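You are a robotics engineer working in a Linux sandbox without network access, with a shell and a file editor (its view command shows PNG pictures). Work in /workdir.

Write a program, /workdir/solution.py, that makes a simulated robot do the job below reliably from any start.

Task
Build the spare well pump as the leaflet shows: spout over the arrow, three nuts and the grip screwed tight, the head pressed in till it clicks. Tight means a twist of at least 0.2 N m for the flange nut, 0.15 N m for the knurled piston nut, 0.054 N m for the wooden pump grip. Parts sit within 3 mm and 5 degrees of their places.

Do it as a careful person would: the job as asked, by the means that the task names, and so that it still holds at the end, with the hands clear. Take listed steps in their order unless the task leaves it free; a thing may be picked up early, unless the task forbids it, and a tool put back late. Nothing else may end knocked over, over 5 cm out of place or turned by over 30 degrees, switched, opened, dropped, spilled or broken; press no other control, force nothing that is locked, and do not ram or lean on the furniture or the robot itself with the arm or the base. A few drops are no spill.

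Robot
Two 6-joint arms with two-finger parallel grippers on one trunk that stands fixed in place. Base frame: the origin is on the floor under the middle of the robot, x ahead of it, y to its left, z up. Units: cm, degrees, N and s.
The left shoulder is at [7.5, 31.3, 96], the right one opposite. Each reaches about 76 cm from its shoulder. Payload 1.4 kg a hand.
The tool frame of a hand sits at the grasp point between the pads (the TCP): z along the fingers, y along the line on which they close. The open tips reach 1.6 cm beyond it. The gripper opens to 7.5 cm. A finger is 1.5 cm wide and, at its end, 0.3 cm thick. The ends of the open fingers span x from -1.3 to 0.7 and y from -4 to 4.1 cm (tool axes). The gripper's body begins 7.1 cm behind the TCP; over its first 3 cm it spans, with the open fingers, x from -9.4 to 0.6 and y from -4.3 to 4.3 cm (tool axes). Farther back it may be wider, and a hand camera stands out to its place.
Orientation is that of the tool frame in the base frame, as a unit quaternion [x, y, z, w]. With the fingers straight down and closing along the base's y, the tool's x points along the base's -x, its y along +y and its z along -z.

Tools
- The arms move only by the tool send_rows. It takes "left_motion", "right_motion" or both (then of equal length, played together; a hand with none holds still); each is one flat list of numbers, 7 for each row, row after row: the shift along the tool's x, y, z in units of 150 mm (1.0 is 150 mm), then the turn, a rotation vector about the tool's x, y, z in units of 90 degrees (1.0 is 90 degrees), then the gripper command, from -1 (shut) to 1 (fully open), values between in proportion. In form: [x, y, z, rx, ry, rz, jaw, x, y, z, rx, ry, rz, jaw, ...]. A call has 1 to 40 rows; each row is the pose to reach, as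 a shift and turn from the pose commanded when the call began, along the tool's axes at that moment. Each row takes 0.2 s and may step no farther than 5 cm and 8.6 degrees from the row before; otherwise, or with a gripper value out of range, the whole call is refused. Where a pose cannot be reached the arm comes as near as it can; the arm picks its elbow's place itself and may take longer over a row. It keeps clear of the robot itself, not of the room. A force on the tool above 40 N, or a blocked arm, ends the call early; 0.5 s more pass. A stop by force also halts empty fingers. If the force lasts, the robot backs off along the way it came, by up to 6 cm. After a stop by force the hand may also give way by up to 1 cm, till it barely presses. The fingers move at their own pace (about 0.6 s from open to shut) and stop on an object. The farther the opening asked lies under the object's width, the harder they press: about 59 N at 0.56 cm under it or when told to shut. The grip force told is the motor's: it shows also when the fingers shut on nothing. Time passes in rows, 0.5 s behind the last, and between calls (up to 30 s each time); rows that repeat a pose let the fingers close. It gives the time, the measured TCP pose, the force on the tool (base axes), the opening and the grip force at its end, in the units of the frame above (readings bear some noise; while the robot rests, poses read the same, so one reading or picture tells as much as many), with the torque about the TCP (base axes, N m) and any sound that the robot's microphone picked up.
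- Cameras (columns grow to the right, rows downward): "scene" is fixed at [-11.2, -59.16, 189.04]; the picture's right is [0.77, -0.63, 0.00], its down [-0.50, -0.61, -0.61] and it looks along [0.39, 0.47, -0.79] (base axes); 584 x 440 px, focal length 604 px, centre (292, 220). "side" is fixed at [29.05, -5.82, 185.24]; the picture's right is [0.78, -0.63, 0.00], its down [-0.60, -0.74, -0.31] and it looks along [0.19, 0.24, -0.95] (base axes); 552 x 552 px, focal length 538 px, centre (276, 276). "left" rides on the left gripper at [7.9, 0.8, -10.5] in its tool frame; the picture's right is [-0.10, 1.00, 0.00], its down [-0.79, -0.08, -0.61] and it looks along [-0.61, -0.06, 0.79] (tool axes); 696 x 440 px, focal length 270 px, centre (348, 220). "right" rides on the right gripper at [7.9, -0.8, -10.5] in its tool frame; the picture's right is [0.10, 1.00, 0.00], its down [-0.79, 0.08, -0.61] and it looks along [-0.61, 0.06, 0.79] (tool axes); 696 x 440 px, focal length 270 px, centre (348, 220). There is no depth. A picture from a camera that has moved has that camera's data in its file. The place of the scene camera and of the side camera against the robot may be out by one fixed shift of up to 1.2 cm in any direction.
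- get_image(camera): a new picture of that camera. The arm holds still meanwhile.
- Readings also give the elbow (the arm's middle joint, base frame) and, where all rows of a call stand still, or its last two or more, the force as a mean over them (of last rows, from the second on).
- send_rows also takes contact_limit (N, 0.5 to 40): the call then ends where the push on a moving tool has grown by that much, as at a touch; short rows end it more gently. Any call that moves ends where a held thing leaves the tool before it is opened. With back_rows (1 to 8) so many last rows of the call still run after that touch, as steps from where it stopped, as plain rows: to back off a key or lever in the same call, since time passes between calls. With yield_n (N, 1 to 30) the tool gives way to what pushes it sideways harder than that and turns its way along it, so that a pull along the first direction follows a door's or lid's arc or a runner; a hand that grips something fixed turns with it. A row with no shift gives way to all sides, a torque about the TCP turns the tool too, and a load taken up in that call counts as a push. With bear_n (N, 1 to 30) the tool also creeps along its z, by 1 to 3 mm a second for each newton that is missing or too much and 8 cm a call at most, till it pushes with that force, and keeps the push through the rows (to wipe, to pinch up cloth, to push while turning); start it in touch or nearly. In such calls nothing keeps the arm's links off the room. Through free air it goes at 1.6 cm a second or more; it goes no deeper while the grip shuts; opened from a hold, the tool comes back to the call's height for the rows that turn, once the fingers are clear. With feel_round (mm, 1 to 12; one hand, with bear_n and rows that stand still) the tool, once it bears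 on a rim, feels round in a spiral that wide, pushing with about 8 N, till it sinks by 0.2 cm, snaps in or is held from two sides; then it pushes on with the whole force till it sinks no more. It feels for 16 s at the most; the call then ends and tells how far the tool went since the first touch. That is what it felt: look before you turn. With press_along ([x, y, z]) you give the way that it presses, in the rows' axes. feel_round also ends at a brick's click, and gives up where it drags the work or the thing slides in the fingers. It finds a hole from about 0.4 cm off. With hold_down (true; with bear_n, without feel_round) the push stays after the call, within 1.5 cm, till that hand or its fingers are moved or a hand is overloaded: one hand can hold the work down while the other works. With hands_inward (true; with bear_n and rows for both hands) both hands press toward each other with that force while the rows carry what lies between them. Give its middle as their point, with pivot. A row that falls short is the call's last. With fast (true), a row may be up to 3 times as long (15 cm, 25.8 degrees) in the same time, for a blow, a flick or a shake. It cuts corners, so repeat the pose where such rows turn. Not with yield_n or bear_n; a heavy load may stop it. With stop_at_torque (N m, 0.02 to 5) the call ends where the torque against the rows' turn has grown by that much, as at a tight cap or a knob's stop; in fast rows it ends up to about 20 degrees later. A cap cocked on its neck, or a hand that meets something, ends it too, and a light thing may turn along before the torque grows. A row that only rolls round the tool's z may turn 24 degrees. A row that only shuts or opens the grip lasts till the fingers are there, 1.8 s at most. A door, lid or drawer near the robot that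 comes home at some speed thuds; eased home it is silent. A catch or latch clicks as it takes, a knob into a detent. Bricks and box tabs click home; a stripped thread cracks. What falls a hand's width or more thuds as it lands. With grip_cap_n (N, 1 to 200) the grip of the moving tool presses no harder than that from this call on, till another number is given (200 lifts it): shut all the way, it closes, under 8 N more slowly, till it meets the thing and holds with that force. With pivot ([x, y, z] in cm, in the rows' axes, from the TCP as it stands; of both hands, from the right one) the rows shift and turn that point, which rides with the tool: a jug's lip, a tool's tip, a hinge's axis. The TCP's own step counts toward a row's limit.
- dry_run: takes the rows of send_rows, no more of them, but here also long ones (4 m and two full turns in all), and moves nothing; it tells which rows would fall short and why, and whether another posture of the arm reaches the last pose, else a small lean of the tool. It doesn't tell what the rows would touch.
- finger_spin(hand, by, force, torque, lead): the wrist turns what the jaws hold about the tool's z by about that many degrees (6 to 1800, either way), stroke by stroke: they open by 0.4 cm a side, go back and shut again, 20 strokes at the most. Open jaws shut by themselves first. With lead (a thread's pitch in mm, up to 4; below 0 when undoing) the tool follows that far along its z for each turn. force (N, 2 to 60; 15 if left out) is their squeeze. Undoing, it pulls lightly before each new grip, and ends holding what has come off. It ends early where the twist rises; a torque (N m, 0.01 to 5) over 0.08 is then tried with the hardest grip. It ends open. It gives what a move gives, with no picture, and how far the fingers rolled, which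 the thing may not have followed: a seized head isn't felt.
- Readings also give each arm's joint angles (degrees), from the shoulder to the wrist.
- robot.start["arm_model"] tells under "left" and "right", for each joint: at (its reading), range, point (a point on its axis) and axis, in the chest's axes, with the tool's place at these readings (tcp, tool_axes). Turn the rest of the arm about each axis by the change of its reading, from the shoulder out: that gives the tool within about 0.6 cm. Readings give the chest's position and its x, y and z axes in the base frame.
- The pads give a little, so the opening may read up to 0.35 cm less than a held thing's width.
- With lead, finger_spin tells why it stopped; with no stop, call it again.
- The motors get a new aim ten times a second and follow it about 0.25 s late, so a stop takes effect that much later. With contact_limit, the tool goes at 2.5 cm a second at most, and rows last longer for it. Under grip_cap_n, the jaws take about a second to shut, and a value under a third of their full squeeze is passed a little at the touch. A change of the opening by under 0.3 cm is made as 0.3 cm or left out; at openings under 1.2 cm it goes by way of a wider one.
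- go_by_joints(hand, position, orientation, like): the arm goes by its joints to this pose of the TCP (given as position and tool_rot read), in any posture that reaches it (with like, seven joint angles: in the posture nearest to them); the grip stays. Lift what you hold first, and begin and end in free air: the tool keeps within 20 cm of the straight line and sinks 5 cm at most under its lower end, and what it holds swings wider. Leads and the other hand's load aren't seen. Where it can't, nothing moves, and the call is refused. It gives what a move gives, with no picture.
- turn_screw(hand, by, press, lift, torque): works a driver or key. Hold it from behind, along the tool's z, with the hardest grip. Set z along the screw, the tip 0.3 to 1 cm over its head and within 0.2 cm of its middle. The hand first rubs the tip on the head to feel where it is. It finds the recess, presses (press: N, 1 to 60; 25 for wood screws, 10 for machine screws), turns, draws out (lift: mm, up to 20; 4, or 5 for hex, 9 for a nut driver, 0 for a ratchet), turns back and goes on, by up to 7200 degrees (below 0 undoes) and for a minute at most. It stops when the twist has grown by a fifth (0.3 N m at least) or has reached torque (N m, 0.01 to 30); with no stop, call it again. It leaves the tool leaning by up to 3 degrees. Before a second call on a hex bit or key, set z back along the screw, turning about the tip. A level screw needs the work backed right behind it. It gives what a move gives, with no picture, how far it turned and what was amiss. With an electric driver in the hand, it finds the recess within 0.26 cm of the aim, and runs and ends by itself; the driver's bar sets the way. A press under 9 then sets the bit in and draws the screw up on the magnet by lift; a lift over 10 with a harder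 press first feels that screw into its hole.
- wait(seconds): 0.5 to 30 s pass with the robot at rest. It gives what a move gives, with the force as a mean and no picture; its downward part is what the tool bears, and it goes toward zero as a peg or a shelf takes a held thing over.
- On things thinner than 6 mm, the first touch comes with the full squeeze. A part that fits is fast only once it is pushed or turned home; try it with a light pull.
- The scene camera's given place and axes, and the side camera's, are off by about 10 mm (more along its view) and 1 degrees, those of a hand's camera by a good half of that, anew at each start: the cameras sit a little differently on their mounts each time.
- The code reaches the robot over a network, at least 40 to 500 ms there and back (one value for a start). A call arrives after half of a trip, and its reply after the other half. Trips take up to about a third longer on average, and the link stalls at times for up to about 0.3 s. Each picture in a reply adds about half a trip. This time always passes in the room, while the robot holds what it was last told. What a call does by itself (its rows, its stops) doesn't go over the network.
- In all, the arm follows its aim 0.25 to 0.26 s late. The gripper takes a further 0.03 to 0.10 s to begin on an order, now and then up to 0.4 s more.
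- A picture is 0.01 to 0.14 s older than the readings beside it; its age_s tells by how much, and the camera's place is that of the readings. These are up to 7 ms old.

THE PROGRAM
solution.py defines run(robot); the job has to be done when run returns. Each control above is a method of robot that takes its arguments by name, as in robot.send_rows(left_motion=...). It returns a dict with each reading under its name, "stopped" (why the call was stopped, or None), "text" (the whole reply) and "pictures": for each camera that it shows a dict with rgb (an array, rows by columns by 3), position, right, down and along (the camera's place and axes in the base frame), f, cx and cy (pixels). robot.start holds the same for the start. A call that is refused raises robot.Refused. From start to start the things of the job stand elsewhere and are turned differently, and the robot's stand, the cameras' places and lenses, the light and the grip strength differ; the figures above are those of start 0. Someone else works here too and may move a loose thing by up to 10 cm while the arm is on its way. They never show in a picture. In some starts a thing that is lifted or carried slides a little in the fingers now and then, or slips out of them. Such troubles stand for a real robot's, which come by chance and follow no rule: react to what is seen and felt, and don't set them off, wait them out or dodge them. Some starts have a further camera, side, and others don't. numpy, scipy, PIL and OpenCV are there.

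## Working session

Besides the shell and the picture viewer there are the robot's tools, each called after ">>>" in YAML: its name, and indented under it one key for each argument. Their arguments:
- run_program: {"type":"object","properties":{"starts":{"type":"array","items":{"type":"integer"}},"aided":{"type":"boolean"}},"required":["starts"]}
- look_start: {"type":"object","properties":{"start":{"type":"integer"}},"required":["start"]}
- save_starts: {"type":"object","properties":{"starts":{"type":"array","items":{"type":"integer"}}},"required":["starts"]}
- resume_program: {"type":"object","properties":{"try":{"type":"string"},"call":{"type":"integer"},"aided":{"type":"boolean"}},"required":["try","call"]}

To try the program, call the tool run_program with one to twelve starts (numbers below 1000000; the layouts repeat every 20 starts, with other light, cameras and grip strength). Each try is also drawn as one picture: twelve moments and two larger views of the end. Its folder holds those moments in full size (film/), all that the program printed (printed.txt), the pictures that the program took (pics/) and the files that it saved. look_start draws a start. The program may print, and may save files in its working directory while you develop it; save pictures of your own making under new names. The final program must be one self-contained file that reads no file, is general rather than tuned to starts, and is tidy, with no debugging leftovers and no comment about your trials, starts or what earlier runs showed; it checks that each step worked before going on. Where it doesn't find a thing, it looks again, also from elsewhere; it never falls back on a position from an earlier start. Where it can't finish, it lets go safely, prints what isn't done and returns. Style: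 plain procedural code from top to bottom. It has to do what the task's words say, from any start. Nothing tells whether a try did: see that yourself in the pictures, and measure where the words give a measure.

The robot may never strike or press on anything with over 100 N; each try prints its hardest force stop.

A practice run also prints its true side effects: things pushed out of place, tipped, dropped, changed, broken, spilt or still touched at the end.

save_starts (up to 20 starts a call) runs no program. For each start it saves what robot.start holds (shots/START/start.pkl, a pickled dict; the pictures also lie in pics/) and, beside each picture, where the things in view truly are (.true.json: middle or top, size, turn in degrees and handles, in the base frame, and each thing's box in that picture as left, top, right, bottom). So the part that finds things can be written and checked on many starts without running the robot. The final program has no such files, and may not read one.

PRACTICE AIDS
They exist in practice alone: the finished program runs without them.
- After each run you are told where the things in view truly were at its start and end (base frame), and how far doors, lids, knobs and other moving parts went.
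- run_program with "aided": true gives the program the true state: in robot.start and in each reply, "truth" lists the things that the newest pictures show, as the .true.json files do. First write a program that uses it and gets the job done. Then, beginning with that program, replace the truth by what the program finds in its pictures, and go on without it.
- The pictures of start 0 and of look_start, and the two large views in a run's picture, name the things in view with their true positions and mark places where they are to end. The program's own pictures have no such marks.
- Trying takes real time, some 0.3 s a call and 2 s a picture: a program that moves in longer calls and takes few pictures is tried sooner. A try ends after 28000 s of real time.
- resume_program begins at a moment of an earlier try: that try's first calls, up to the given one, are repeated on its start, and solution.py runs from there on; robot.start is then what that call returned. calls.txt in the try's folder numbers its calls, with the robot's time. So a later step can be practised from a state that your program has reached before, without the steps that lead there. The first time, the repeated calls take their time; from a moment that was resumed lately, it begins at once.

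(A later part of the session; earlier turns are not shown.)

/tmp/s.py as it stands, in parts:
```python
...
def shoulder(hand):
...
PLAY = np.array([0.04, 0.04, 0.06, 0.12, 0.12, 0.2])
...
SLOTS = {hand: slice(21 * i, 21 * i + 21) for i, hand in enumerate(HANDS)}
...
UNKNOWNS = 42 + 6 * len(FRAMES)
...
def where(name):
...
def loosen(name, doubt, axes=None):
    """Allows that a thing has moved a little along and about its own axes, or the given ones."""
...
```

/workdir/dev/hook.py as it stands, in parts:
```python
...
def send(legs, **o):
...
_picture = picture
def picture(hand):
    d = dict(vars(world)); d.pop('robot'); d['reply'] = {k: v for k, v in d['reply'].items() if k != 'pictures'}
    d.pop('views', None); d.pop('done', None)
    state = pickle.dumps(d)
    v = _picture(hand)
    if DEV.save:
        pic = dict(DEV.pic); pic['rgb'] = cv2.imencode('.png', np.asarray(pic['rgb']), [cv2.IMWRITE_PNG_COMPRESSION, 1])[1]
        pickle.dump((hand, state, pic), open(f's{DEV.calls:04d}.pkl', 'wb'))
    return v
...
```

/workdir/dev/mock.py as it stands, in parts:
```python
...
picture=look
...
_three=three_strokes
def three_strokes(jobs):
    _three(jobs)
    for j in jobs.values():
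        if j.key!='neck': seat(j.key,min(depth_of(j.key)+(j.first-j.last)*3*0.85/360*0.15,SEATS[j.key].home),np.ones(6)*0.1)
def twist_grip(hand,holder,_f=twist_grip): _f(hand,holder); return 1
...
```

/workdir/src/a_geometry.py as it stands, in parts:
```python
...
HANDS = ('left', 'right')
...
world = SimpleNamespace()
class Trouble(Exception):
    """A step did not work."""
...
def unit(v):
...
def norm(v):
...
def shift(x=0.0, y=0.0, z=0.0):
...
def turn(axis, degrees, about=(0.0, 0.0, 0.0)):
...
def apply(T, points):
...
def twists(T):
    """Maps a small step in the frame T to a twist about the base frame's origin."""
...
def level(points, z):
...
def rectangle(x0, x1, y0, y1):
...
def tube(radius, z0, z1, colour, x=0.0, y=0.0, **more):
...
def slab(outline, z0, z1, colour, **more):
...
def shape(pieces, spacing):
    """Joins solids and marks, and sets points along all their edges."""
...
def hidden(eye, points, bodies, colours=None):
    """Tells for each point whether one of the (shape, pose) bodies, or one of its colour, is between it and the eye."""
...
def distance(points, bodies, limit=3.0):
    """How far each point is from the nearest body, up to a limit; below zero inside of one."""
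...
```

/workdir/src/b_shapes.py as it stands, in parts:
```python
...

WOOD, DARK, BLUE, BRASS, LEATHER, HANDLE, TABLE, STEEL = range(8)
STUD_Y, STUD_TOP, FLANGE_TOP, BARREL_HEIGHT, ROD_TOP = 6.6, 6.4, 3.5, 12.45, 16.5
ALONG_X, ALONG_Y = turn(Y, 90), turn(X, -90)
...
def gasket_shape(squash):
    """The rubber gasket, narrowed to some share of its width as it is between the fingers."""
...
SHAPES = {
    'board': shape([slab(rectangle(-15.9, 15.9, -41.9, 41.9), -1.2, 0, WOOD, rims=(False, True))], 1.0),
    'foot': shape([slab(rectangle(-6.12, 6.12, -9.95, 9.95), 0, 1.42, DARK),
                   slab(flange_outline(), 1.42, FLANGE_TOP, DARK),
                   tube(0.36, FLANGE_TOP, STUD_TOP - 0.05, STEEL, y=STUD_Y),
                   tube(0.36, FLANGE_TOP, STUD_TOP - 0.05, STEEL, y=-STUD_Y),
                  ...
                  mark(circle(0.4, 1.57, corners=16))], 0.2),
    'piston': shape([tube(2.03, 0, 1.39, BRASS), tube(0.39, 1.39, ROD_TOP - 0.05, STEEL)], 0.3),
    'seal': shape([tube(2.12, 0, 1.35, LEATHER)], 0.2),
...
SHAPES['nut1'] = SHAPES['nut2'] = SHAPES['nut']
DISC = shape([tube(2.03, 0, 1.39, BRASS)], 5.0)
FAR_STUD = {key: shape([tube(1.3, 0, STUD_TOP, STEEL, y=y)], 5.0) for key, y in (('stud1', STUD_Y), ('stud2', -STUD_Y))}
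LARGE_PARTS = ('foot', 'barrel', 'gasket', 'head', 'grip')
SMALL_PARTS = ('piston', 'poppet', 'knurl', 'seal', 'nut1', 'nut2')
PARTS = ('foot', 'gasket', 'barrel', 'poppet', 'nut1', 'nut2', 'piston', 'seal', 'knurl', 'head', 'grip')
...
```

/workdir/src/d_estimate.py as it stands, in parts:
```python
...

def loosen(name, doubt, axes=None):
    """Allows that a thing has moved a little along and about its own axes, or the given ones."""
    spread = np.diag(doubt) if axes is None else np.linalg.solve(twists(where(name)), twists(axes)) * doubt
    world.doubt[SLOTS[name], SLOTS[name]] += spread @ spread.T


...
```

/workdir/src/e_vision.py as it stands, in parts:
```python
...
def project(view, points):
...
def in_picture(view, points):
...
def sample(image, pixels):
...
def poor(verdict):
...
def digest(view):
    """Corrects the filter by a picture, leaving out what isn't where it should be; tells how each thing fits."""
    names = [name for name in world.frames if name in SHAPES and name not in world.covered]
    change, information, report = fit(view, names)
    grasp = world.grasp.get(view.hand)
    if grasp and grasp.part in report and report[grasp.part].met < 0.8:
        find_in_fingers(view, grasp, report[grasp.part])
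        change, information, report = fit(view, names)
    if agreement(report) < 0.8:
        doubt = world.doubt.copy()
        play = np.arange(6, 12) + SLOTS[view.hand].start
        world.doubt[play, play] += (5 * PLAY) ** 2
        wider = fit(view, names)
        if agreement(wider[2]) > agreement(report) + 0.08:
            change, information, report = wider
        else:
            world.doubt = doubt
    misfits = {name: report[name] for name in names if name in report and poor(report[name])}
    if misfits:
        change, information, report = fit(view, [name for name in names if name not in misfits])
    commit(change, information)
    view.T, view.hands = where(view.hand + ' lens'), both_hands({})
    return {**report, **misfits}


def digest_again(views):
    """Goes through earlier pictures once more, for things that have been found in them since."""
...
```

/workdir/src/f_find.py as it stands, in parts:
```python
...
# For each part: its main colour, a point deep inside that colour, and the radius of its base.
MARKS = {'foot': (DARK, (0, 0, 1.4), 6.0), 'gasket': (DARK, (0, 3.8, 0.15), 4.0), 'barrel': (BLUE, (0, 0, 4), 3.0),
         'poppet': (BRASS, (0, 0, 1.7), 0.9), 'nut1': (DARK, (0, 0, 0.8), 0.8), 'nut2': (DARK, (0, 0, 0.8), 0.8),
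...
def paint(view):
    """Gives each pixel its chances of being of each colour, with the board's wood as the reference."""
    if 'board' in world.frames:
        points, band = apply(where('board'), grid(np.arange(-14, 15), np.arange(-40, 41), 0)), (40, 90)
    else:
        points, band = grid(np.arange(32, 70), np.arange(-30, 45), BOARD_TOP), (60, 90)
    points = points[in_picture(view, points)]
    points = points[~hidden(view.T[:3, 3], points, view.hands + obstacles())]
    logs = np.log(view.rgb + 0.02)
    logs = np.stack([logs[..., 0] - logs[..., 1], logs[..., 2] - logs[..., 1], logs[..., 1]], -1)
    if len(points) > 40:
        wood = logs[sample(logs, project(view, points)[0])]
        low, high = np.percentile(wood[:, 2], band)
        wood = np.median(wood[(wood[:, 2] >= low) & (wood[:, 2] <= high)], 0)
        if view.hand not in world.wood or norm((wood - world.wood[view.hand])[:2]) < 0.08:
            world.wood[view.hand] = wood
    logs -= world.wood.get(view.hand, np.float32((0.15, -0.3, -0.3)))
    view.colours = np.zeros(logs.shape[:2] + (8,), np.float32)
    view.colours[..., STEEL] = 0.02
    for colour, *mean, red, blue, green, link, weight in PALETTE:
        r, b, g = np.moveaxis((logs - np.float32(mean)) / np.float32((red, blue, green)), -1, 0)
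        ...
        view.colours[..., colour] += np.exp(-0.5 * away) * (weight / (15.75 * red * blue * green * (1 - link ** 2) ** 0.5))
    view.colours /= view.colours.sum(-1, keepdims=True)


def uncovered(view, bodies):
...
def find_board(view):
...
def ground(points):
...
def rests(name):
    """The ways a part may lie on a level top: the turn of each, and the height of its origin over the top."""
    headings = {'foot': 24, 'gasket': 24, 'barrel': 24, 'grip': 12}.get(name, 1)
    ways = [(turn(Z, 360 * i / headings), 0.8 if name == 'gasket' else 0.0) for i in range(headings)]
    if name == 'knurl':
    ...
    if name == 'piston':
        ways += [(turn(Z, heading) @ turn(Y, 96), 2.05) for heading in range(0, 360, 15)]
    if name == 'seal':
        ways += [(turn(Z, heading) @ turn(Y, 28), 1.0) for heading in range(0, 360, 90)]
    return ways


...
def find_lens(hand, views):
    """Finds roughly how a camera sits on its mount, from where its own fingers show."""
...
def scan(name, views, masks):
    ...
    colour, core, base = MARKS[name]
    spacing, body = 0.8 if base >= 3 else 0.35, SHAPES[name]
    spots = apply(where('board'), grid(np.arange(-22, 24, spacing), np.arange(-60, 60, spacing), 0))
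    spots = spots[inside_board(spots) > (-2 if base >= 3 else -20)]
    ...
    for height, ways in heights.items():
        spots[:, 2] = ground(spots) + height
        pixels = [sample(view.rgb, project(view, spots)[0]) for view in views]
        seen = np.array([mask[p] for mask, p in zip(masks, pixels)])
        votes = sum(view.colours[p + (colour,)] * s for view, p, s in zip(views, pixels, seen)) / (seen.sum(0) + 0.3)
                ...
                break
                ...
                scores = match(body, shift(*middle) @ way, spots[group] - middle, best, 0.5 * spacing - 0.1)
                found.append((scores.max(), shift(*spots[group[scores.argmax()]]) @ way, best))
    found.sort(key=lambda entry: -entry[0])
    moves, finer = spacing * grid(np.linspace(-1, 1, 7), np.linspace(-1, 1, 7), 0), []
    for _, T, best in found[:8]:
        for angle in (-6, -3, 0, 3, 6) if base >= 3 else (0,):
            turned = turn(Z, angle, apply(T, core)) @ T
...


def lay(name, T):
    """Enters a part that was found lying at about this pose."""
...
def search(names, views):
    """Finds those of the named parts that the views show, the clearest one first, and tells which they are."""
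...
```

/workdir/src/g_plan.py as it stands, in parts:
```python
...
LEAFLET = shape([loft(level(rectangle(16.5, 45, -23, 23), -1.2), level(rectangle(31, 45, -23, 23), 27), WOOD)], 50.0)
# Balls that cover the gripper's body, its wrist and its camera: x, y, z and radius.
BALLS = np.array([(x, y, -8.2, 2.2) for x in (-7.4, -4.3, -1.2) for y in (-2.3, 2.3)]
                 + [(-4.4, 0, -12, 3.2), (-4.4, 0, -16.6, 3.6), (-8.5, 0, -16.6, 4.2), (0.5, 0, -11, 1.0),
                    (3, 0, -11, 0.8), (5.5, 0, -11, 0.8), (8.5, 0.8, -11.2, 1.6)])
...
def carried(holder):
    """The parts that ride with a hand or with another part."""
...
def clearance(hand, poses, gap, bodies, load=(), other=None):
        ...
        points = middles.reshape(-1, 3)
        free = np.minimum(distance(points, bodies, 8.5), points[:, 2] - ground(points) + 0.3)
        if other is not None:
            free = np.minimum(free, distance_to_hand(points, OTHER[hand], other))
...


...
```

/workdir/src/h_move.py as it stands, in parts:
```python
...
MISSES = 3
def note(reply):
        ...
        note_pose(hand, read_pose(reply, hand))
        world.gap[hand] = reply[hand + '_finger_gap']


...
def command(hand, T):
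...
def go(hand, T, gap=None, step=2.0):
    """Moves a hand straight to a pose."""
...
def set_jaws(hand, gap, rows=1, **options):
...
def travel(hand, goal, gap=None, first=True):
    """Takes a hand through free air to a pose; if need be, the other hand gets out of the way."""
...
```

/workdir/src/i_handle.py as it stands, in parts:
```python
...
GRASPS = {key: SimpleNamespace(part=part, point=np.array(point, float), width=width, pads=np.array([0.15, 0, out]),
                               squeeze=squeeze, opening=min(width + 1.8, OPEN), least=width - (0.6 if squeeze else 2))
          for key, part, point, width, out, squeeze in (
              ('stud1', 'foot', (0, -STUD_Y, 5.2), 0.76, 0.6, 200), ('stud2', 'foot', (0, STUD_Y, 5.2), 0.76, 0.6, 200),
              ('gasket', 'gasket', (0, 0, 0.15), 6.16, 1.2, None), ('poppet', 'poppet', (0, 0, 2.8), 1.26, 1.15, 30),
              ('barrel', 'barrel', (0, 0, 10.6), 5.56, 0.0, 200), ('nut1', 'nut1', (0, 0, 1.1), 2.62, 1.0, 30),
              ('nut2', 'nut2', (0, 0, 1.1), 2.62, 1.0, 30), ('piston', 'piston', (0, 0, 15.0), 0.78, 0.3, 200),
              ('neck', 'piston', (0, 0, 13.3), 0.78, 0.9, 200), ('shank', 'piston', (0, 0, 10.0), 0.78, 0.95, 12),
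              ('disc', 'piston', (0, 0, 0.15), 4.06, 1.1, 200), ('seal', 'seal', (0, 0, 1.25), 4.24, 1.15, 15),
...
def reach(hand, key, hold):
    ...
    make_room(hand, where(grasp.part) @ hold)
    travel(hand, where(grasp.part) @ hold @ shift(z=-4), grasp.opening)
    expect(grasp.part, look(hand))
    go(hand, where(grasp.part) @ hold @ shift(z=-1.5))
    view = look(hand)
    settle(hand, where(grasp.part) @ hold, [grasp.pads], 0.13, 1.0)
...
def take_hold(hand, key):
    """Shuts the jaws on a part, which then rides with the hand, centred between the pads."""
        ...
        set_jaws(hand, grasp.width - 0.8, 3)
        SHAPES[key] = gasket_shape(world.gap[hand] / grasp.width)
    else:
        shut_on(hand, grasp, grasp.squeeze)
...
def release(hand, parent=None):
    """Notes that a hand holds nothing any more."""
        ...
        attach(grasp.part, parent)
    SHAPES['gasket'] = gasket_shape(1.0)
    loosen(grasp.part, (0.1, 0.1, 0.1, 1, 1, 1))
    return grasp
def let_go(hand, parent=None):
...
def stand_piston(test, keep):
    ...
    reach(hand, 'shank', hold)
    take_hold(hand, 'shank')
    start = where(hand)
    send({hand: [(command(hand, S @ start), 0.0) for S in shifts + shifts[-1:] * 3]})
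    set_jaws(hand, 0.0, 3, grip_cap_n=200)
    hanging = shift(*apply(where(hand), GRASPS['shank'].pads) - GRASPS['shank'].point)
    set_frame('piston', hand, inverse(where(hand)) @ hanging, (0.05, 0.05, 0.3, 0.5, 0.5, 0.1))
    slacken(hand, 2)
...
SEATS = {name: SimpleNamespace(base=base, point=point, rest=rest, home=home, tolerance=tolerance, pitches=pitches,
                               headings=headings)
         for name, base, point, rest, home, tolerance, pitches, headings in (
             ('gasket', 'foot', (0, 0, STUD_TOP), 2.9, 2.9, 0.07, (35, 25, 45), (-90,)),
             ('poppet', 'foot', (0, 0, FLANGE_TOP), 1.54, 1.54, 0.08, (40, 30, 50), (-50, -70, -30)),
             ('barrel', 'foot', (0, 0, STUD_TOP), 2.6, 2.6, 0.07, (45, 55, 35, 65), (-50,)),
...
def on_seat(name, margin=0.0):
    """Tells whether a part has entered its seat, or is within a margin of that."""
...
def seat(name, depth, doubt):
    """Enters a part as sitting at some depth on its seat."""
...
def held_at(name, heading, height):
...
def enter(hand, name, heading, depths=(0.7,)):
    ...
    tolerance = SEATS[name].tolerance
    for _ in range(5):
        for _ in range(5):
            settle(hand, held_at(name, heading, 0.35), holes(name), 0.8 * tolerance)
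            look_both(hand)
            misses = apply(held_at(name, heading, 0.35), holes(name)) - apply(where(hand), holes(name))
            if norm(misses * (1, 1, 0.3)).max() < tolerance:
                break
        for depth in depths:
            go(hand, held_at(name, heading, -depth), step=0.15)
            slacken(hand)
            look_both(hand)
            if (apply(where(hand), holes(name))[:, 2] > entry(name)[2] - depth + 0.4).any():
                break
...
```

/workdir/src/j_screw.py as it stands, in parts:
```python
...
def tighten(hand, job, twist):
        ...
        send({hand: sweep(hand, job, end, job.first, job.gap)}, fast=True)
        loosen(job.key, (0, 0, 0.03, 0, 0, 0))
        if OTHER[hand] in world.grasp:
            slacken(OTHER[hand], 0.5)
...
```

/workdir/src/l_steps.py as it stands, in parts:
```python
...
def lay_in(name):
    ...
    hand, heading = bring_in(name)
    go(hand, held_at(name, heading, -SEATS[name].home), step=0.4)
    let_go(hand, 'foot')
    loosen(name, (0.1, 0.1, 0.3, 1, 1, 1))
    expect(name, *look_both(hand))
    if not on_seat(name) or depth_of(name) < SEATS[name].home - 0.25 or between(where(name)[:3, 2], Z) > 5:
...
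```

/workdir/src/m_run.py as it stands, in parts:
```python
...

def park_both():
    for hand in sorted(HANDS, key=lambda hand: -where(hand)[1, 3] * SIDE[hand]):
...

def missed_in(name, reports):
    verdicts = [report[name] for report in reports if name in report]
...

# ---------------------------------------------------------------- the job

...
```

View /workdir/v/a.png

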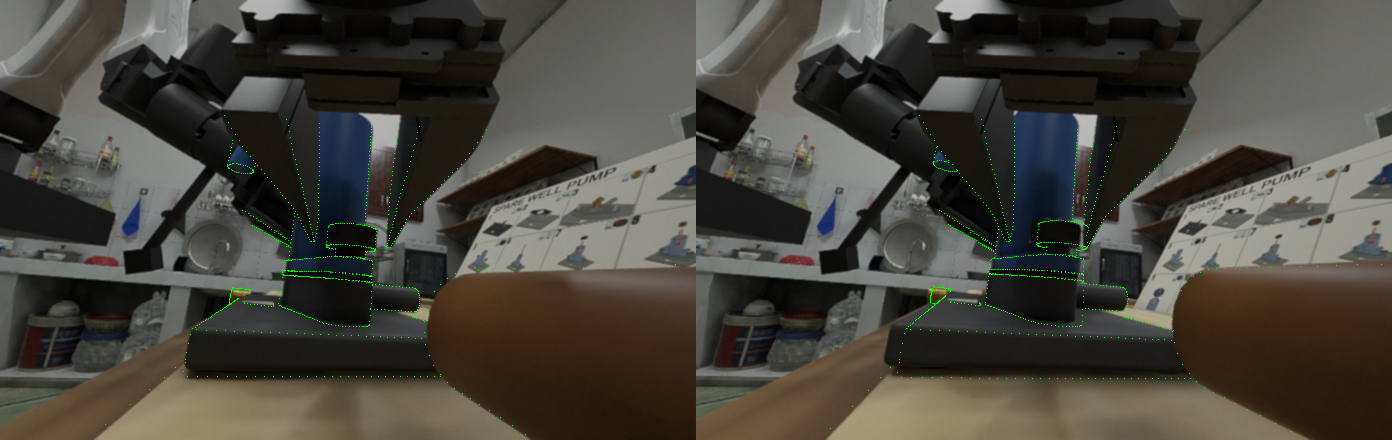

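```bash
cd /workdir && cat > dev/ed.py <<'E'
import glob
def sub(old,new,count=1):
    hits=[f for f in sorted(glob.glob('/workdir/src/*.py')) if old in open(f).read()]
    n=sum(open(f).read().count(old) for f in hits)
    assert n==count or (count==0 and n), (n,old)
    for f in hits:
        s=open(f).read(); open(f,'w').write(s.replace(old,new))
E
cd dev && python - <<'E'
from ed import sub
# rod colour
sub("WOOD, DARK, BLUE, BRASS, LEATHER, HANDLE, TABLE, STEEL = range(8)","# The rod's grey is either dark or bright like steel, which also stands for all other colours.\nWOOD, DARK, BLUE, BRASS, LEATHER, HANDLE, TABLE, GREY, STEEL = range(9)")
sub("tube(0.39, 1.39, ROD_TOP - 0.05, STEEL)","tube(0.39, 1.39, ROD_TOP - 0.05, GREY)")
sub("DISC = shape([tube(2.03, 0, 1.39, BRASS)], 5.0)","DISC = shape([tube(2.03, 0, 1.39, BRASS)], 0.3)")
sub("logs.shape[:2] + (8,)","logs.shape[:2] + (9,)")
sub("    view.colours /= view.colours.sum(-1, keepdims=True)\n","    view.colours /= view.colours.sum(-1, keepdims=True)\n    view.colours[..., GREY] = view.colours[..., DARK] + view.colours[..., STEEL]\n")
sub("""    spacing, body = 0.8 if base >= 3 else 0.35, SHAPES[name]
""","""    spacing = 0.8 if base >= 3 else 0.35
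""")
sub("""        spots[:, 2] = ground(spots) + height
""","""        spots[:, 2] = ground(spots) + height
        body = DISC if name == 'piston' and ways[0][2, 2] > 0.5 else SHAPES[name]
""")
sub("shift(*spots[group[scores.argmax()]]) @ way, best))","shift(*spots[group[scores.argmax()]]) @ way, body, best))")
sub("    for _, T, best in found[:8]:\n        for angle in (-6, -3, 0, 3, 6) if base >= 3 else (0,):","    for _, T, body, best in found[:8]:\n        for angle in np.arange(-6, 7, 1.5) if norm(apply(T, body.at - core)[:, :2] - T[:2, 3]).max() > 4 else (0,):")
sub("for heading in range(0, 360, 15)]\n    if name == 'seal'","for heading in range(0, 360, 4)]\n    if name == 'seal'")
sub("MARKS = {'foot': (DARK, (0, 0, 1.4), 6.0)","MARKS = {'foot': (DARK, (4, 7, 1.4), 6.0)")
# gasket follows the gap
sub("""        SHAPES[key] = gasket_shape(world.gap[hand] / grasp.width)
""","")
sub("""        world.gap[hand] = reply[hand + '_finger_gap']
""","""        world.gap[hand] = reply[hand + '_finger_gap']
""")
sub("""def picture(hand):
""","""def picture(hand):
    squeezed = [world.gap[holder] + 0.1 for holder, grasp in world.grasp.items() if grasp.part == 'gasket']
    SHAPES['gasket'] = gasket_shape(min(squeezed + [GASKET_WIDTH]) / GASKET_WIDTH)
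""")
sub("""    SHAPES['gasket'] = gasket_shape(1.0)
    loosen(grasp.part, (0.1""","""    loosen(grasp.part, (0.1""")
sub("STUD_Y, STUD_TOP, FLANGE_TOP, BARREL_HEIGHT, ROD_TOP = 6.6, 6.4, 3.5, 12.45, 16.5","STUD_Y, STUD_TOP, FLANGE_TOP, GASKET_WIDTH, BARREL_HEIGHT, ROD_TOP = 6.6, 6.4, 3.5, 6.16, 12.45, 16.5")
sub("(0, 0, 0.15), 6.16, 1.2, None)","(0, 0, 0.15), GASKET_WIDTH, 1.2, None)")
sub("""    go(hand, held_at(name, heading, -SEATS[name].home), step=0.4)
    let_go(hand, 'foot')
    loosen(name, (0.1, 0.1, 0.3, 1, 1, 1))
""","""    go(hand, held_at(name, heading, 0.5 * (name == 'gasket') - SEATS[name].home), step=0.4)
    let_go(hand, 'foot')
    if name == 'gasket':
        seat(name, SEATS[name].home, (0.1, 0.1, 0.1, 0.5, 0.5, 1))
    else:
        loosen(name, (0.1, 0.1, 0.3, 1, 1, 1))
""")
# trunk and camera margin
sub("""# Balls that cover""","""TRUNK = shape([slab(rectangle(-20, 17.8, -45, 45), 50, 88, DARK), tube(10, 88, 140, DARK, x=-8)]
              + [tube(8, 88, 100, DARK, *shoulder(hand)[:2]) for hand in HANDS], 50.0)
# Balls that cover""")
sub("""        free = np.minimum(distance(points, bodies, 8.5), points[:, 2] - ground(points) + 0.3)
""","""        free = distance(points, bodies + [(TRUNK, np.eye(4))], 8.5) - np.tile(0.7 * (radii == BALLS[-1, 3]), len(poses))
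        free = np.minimum(free, points[:, 2] - ground(points) + 0.3)
""")
# common shifts
sub('''def loosen(name, doubt, axes=None):
    """Allows that a thing has moved a little along and about its own axes, or the given ones."""
    spread = np.diag(doubt) if axes is None else np.linalg.solve(twists(where(name)), twists(axes)) * doubt
    world.doubt[SLOTS[name], SLOTS[name]] += spread @ spread.T
''','''def loosen(name, doubt, axes=None, company=()):
    """Allows that a thing has moved a little along and about its own axes, or the given ones, alone or in company."""
    spread, ways = np.zeros((UNKNOWNS, 6)), twists(where(name) if axes is None else axes) * doubt
    for mover in (name, *company):
        spread[SLOTS[mover]] = np.linalg.solve(twists(where(mover)), ways)
    world.doubt += spread @ spread.T


def things_may_slide(amount):
    """Allows that the foot has slid on the board, and the board with its load on the table."""
    if 'foot' in world.frames:
        doubt = np.array((0.1, 0.1, 0, 0, 0, 0.7)) * amount
        loosen('foot', doubt)
        loosen('board', doubt * (1, 1, 0, 0, 0, 0.2), None,
               [name for name in PARTS if name in world.frames and world.frames[name].parent is None])
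''')
sub("""        world.doubt[play, play] += (5 * PLAY) ** 2
""","""        world.doubt[play, play] += (3 * PLAY) ** 2
        things_may_slide(4)
""")
sub("""        three_strokes(jobs)
        for hand, job in list(jobs.items()):
""","""        three_strokes(jobs)
        things_may_slide(1)
        for hand, job in list(jobs.items()):
""")
sub("""        loosen(job.key, (0, 0, 0.03, 0, 0, 0))
""","""        things_may_slide(1.5)
        loosen(job.key, (0, 0, 0.03, 0, 0, 0))
""")
sub("""    travel(hand, where(grasp.part) @ hold @ shift(z=-4), grasp.opening)
""","""    travel(hand, where(grasp.part) @ hold @ shift(z=-4), grasp.opening)
    if world.frames[grasp.part].parent is None:
        loosen(grasp.part, (0.15, 0.15, 0, 0, 0, 1), shift(*apply(where(grasp.part), grasp.point)))
""")
# shank
sub("0.78, 0.95, 12),","0.78, 0.95, 7),")
sub("""    take_hold(hand, 'shank')
    start = where(hand)
    send({hand: [(command(hand, S @ start), 0.0) for S in shifts + shifts[-1:] * 3]})
    set_jaws(hand, 0.0, 3, grip_cap_n=200)
    hanging = shift(*apply(where(hand), GRASPS['shank'].pads) - GRASPS['shank'].point)
""","""    for _ in range(5):
        take_hold(hand, 'shank')
        if world.reply[hand + '_grip_force'] < 13:
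            break
        set_jaws(hand, release(hand).opening, 2)
    else:
        raise Trouble('the fingers press too hard on the rod')
    start = where(hand)
    send({hand: [(command(hand, S @ start), 0.0) for S in shifts + shifts[-1:] * 3]})
    trailing = turn(unit(np.cross(Z, T[:3, 2])), 2 * world.reply[hand + '_grip_force'])
    hanging = shift(*apply(where(hand), GRASPS['shank'].pads)) @ trailing @ shift(*-GRASPS['shank'].point)
""")
E
grep -n "def survey" -A32 ../src/m_run.py | head -5; grep -n "def face_arrow" -A14 ../src/m_run.py | tail -4; cat mock.py | head -90
```

```text
51:def survey(views):
52-    """Finds the board and every part that isn't where it was last seen."""
53-    if 'board' not in world.frames:
54-        if not any(find_board(view) for view in views):
55-            raise Trouble('the board is not to be seen')
23-    if scores[1] > scores[0]:
24-        lay('foot', where('foot') @ turn(Z, 180))
25-
26-
exec(open('/workdir/dev/off.py').read())
from lay import layout
import traceback
class Refused(Exception): pass
class Fake:
    Refused=Refused
    def __init__(s,st):
        s.start=st; s.T={h:read_pose(st,h) for h in HANDS}; s.gap=dict.fromkeys(HANDS,7.5); s.t=0; s.calls=0; s.looks=0; s.low=9
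    def send_rows(s,**k):
        s.calls+=1; r=dict(stopped=None,text='')
        for h in HANDS:
            m=k.get(h+'_motion')
            if m:
                m=np.array(m).reshape(-1,7)
                if len(m)>40: raise Refused('too many rows')
                prev=np.eye(4); f=3 if k.get('fast') else 1
                for row in m:
                    P=pose(row[:6]*(15,15,15,90,90,90)); d=step_of(inverse(prev)@P); prev=P
                    if norm(d[:3])>5*f or norm(d[3:])>8.6*f or abs(row[6])>1: raise Refused(f'step {d}')
                    room=joints(h,s.T[h]@P)[1]
                    if room<-1: print('   out of reach',h,hp(s.T[h]@P),room); r['text']+='out of reach'; break
                    last=P
                s.T[h]=s.T[h]@last if room>=-1 else s.T[h]; g=(m[-1,6]+1)/2*7.5; n=len(m)
                w=world.grasp[h].width if h in world.grasp else getattr(s,'expect_w',{}).get(h,0)
                s.gap[h]=max(g,w-0.15) if not (h in world.grasp and world.grasp[h].part=='gasket') else g
        s.t+=0.2*n+0.7
        for h in HANDS:
            r[h+'_position']=s.T[h][:3,3]; r[h+'_tool_rot']=Rotation.from_matrix(s.T[h][:3,:3]).as_quat(); r[h+'_finger_gap']=s.gap[h]
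            r[h+'_wrist_torque']=[0,0,0.3 if s.gap[h]<0.05 else 0]
        return r
ARM_GUESS[:]=0; GIVE[:]=0
good=SimpleNamespace(size=100,met=1,tint=1)
class All(dict):
    def __contains__(s,k): return True
    def __getitem__(s,k): return good
def look(hand):
    world.robot.looks+=1; world.robot.t+=0.6; return SimpleNamespace(report=All(),hand=hand)
picture=look
def find_foot(hand,guess,stud): lay('foot',guess); world.robot.looks+=1
def find_on_seat(name,views): seat(name,SEATS[name].rest,np.ones(6)*0.1)
_shut=shut_on
def shut_on(hand,grasp,squeeze):
    world.robot.expect_w={hand:grasp.width}; _shut(hand,grasp,squeeze); world.robot.expect_w={}
_three=three_strokes
def three_strokes(jobs):
    _three(jobs)
    for j in jobs.values():
        if j.key!='neck': seat(j.key,min(depth_of(j.key)+(j.first-j.last)*3*0.85/360*0.15,SEATS[j.key].home),np.ones(6)*0.1)
def twist_grip(hand,holder,_f=twist_grip): _f(hand,holder); return 1
def push(hand,st,force,_f=push):
    world.clicked|=norm(force)>24; return _f(hand,st,force)
def wrap_log(name,fmt):
    f=globals()[name]
    def g(*a,**k):
        if V: print('     ',name,fmt(*a))
        return f(*a,**k)
    globals()[name]=g
V='-v' in sys.argv
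wrap_log('reach',lambda h,k,hold:f'{h} {k} {hp(where(GRASPS[k].part)@hold)}')
wrap_log('drag',lambda k,w,h,hold:f'{k} {w} {h} foot {where("foot")[:2,3]} {bearing(where("foot")[:3,0]):.0f}')
wrap_log('begin_strokes',lambda h,j:f'{h} {j.key} {j.first} {j.last} p{between(j.hold[:3,2],-Z):.0f}')
_sd=set_down
def set_down(h,*a):
    n=world.grasp[h].part; _sd(h,*a); MOVED.append(n[:4]+'(%.0f,%.0f)'%tuple(where(n)[:2,3]))
    if V: print('      set_down',MOVED[-1])
_dr=drag
def drag(*a): _dr(*a); MOVED.append('D'+a[2][0])
MOVED=[]
wrap_log('park',lambda h,*a:h)
def setup(s):
    st=pickle.load(open(f'/workdir/shots/{s}/start.pkl','rb')); begin(Fake(st)); L=layout(s); TP=truth_poses(L)
    set_frame('board',None,TP['board'][0],np.zeros(6)); world.frames['board'].T[2,3]=BOARD_TOP
    for n in PARTS:
        T,tilt=TP[n]
        if tilt>50:
            t=[t for t in L if TN[t['name']]==n][0]; T=shift(*t['centre'])@turn(Z,t['yaw'])@turn(Y,tilt)@shift(*-np.array(MID[n]))
            if n=='piston' and inside_board(T[:3,3])>inside_board(apply(T,(0,0,16))) and '-f' in sys.argv: T=turn(Z,180,t['centre'])@T
        elif tilt>5:
            c=apply(T,MID[n]); loc=apply(inverse(TP['board'][0]),c); out=TP['board'][0][:3,:3]@(np.array([np.sign(loc[0]),0,0]) if 16-abs(loc[0])<42-abs(loc[1]) else np.array([0,np.sign(loc[1]),0]))
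            T=turn(np.cross(Z,out),tilt,c)@T
        lay(n,T)
    world.reserved=world.fixtures=[(SHAPES[n],where(n)) for n in ('gasket','grip')]; world.surveys=1
if __name__=='__main__':
  last=int(os.environ.get('N',99))
  for s in [int(a) for a in sys.argv[1:] if a.isdigit()] or range(20):
    MOVED.clear(); setup(s); t0=time.time(); out=[]
    try:
        step=STEPS[0]; park_both()
        for step in STEPS[:last]:
            t=world.robot.t
```

```bash
cd /workdir/dev && python - <<'E'
from ed import sub
sub("for heading in range(0, 360, 4)]\n    if name == 'seal'","for heading in range(0, 360, 6)]\n    if name == 'seal'")
sub("headings = {'foot': 24, 'gasket': 24, 'barrel': 24, 'grip': 12}.get(name, 1)","headings = 24 if name in ('foot', 'gasket', 'barrel', 'grip') else 1")
s=open('/workdir/src/m_run.py').read()
a=s.index("def face_arrow"); b=s.index("def park_both")
s=s[:a]+'''def arrow_shows(T, views):
    """How much lighter than the plate the place of the white arrow is, if the foot is at the pose T."""
    arrow, plate = (apply(T, level([(3.8, -y), (3.8, y), (4.3, -y / 2), (4.3, y / 2)], 1.45)) for y in (0.4, 4))
    score = 0
    for view in views:
        seen = in_picture(view, arrow) & ~hidden(view.T[:3, 3], arrow, view.hands + [(SHAPES['foot'], T)])
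        light, dark = (view.tone[sample(view.tone, project(view, points)[0])].min(1) for points in (arrow, plate))
        score += (light[seen] - np.median(dark) - 0.12).sum()
    return score


def face_foot(views, earlier):
    """Turns the foot's model, which fits either way round, as it was earlier or else as its arrow shows."""
    ways = where('foot'), where('foot') @ turn(Z, 180)
    lay('foot', max(ways, key=lambda T: arrow_shows(T, views) if earlier is None else T[:3, 0] @ earlier[:3, 0]))


'''+s[b:]
a=s.index("def missed_in"); b=s.index("# ---------------------------------------------------------------- the job")
s=s[:a]+'''def is_lost(name, reports):
    if name not in world.frames:
        return True
    verdicts = [report[name] for report in reports if name in report]
    missed = sum(v.size for v in verdicts if poor(v)) > sum(v.size for v in verdicts if not poor(v))
    return (any if world.frames[name].parent is None else all)((missed, world.misses[name] >= MISSES))


def survey(views):
    """Finds the board and every part that isn't where it was last seen."""
    if 'board' not in world.frames:
        if not any(find_board(view) for view in views):
            raise Trouble('the board is not to be seen')
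        for hand in HANDS:
            find_lens(hand, [view for view in views if view.hand == hand])
    things_may_slide(2)
    reports, earlier = digest_again(views), where('foot') if 'foot' in world.frames else None
    for view in views:
        paint(view)
    for group in (LARGE_PARTS, SMALL_PARTS):
        lost = [name for name in group if is_lost(name, reports)]
        lost = [name for name in lost if 'foot' not in lost or name not in carried('foot')]
        found = search(lost, views)
        if 'foot' in found:
            face_foot(views, earlier)
        elif 'foot' in lost:
            raise Trouble('the foot is not to be seen')
        for name in group:
            world.misses[name] = MISSES if name in lost and name not in found and not on_seat(name, 1.5) else 0
            if name in found:
                world.covered.discard(name)
                world.done = [step for step in world.done if step.part != name or name == 'foot' and on_seat('barrel')]
            elif on_seat(name, 1.5) and world.frames[name].parent is None:
                seat(name, SEATS[name].rest, (0.1, 0.1, 0.2, 1, 1, 5))
        reports = digest_again(views)
    if not world.fixtures:
        world.reserved = world.fixtures = [(SHAPES[name], where(name)) for name in ('gasket', 'grip') if name in world.frames]


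'''+s[b:]
open('/workdir/src/m_run.py','w').write(s)
sub("""            r[h+'_wrist""","""            r[h+'_wrist""",0) if 0 else None
E
sed -i "s/            r\[h+'_wrist_torque'\]=/            r[h+'_grip_force']=6; r[h+'_wrist_torque']=/" mock.py; cat mall.sh; cat t_find.py | head -50; ./mall.sh
```

```text
#!/bin/bash
cd /workdir/dev; export OMP_NUM_THREADS=1
(timeout 570 python mock.py 0 1 2 3 4 5 6 7 8 9 $@ > /tmp/m0.txt 2>&1 & timeout 570 python mock.py 10 11 12 13 14 15 16 17 18 19 $@ > /tmp/m1.txt 2>&1; wait); cat /tmp/m0.txt /tmp/m1.txt
from off import *
from lay import layout
out={}
for d in sorted(glob.glob('../runs/009_*')+glob.glob('../runs/007_*')):
    s=int(d.split('start')[1])
    if len(sys.argv)>1 and str(s) not in sys.argv: continue
    L=pickle.load(open(d+'/log.pkl','rb'))
    st=L[-1][1] if L[-1][0]=='start' else pickle.load(open(f'../shots/{s}/start.pkl','rb'))
    L=[l for l in L if l[0]!='start']; t0=time.time()
    start_filter(st); TP=truth_poses(layout(s%20)); V=[]
    for tag,r,last in L:
        h=list(r['pictures'])[0]
        for k in HANDS: note_pose(k,read_pose(last,k)); world.gap[k]=last[k+'_finger_gap']
        v=new_view(h,r['pictures'][h]); paint(v); v.raw=r['pictures'][h]['rgb']
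        V.append(v)
    t1=time.time(); R=survey(V); t2=t3=time.time()
    B=TP['board'][0]@inverse(where('board')); txt=''
    for n in PARTS:
        if n not in world.frames: txt+=f' {n}:MISSING'; continue
        T=B@where(n); mid=MID[n.rstrip('12')]
        e=min(norm(apply(T,mid)-apply(TP[m][0],mid)) for m in TP if m.rstrip('12')==n.rstrip('12'))
        txt+=f' {n[:3]} {e:.2f}'+(f'/t{between(T[:3,2],Z):.0f}v{TP[n][1]}' if TP[n][1]>3 or between(T[:3,2],Z)>2 else '')+(f'/y{wrap(bearing(T[:3,0])-bearing(TP[n][0][:3,0])):.0f}' if n in('foot','barrel') else '')
    print(s,f'{t1-t0:.0f}+{t2-t1:.0f}+{t3-t2:.0f}s',txt); print('     poor:',[(i,n,round(float(x.met),2),round(float(x.tint),2)) for i,r in enumerate(R) for n,x in r.items() if poor(x)])
    print('     lens',*[step_of(inverse(LENS[h])@world.frames[h+' lens'].T) for h in HANDS],'fingers',np.array([r[v.hand].met for v,r in zip(V,R)]))
    out[s]=([dict(hand=v.hand,raw=v.raw,T=v.T,read=v.read[v.hand],gap=v.gap[v.hand],lens=world.frames[v.hand+' lens'].T.copy(),met=np.mean([x.met for x in r.values()])) for v,r in zip(V,R)],{n:where(n) for n in world.frames if n in SHAPES})
    if len(sys.argv)>1:
        for i,v in enumerate(V): cv2.imwrite(f'../v/b{i}.png',draw(v))
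if len(sys.argv)==1: pickle.dump(out,open('boot.pkl','wb'))
0 ok pist(58,51) pist(58,51) knur(58,31) nut2(48,29) nut1(48,21) Dl Dl Dl foot [51.97  4.07] -172 t977 calls 408 looks 227 cpu 33
1 ok foot [52.9  2. ] 180 t809 calls 317 looks 193 cpu 24
2 ok pist(54,-16) popp(47,26) seal(54,36) nut2(44,22) nut1(64,-8) Dl Dl foot [52.35  4.06] 170 t956 calls 391 looks 225 cpu 34
3 ok popp(52,19) nut1(57,-18) nut2(44,-14) Dl nut2(52,-16) Dr foot [49.84  0.8 ] -177 t930 calls 383 looks 218 cpu 34
4 ok pist(57,-21) seal(47,-18) nut1(52,16) nut2(44,16) Dr pist(64,-21) Dl foot [51.45 -0.98] 175 t925 calls 389 looks 222 cpu 33
5 ok pist(52,-18) nut1(50,26) nut2(40,4) popp(42,22) Dl Dl foot [50.26  3.96] -174 t915 calls 377 looks 219 cpu 32
6 ok pist(58,-15) nut1(46,-13) nut2(38,-5) Dl Dl Dl Dl Dl Dl foot [51.51  3.98] 176 t965 calls 407 looks 224 cpu 33
7 ok pist(64,-14) popp(40,29) nut2(47,34) nut1(40,22) Dl Dl foot [49.55  5.98] -176 t935 calls 379 looks 220 cpu 31
8 ok pist(68,-10) popp(53,-10) nut2(45,30) nut1(48,36) Dl Dl nut2(43,28) foot [49.94  5.51] 175 t953 calls 395 looks 224 cpu 35
9 ok pist(48,-21) foot [51.5   2.31] 179 t824 calls 327 looks 195 cpu 25
10 ok pist(63,-12) nut2(41,30) nut1(38,2) knur(48,-10) Dl Dl foot [49.67  5.99] -177 t931 calls 379 looks 220 cpu 30
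11 ok nut1(38,7) nut2(41,24) popp(48,29) Dl Dl foot [50.55  4.02] 176 t921 calls 378 looks 214 cpu 32
12 ok nut1(34,2) Dl Dr foot [50.68 -4.01] -177 t860 calls 347 looks 202 cpu 27
13 ok nut1(46,-17) nut2(39,-12) Dl Dl Dl foot [50.52  4.02] 176 t892 calls 367 looks 210 cpu 31
14 ok pist(60,-18) popp(37,-8) nut2(44,26) Dl Dl Dl foot [50.62  3.99] -177 t931 calls 376 looks 217 cpu 31
15 ok nut1(50,22) nut2(60,34) Dl Dl Dl foot [53.84  5.05] -173 t947 calls 372 looks 216 cpu 30
16 ok pist(64,-18) seal(40,24) nut2(44,-11) nut1(47,29) Dl Dl Dl Dl Dl Dl foot [50.51  3.98] -176 t1010 calls 416 looks 232 cpu 32
17 ok nut1(44,-16) nut2(50,-21) Dl Dl Dl foot [51.2  4. ] 178 t888 calls 370 looks 210 cpu 31
18 ok nut2(40,2) nut1(40,-6) Dl Dr foot [51.43 -2.02] -175 t865 calls 352 looks 207 cpu 28
19 ok nut2(41,25) nut1(38,3) seal(51,-12) Dl seal(38,-5) Dl pist(63,-25) foot [50.29  3.96] -174 t978 calls 400 looks 226 cpu 31
```

```bash
cd /workdir && cat mk.sh && ./mk.sh x6 && wc -l src/*.py solution.py && ls
```

```text
#!/bin/bash
cd /workdir; cat src/[a-z]*.py dev/hook.py dev/$1.py > solution.py; python -m py_compile solution.py
   185 src/a_geometry.py
    78 src/b_shapes.py
    66 src/c_arm.py
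   131 src/d_estimate.py
   210 src/e_vision.py
   194 src/f_find.py
   104 src/g_plan.py
   164 src/h_move.py
   413 src/i_handle.py
   126 src/j_screw.py
   132 src/k_foot.py
   209 src/l_steps.py
   148 src/m_run.py
  2289 solution.py
  4449 total
__pycache__
dev
lg.sh
mk.sh
pics
runs
shots
solution.py
src
start0
v
```

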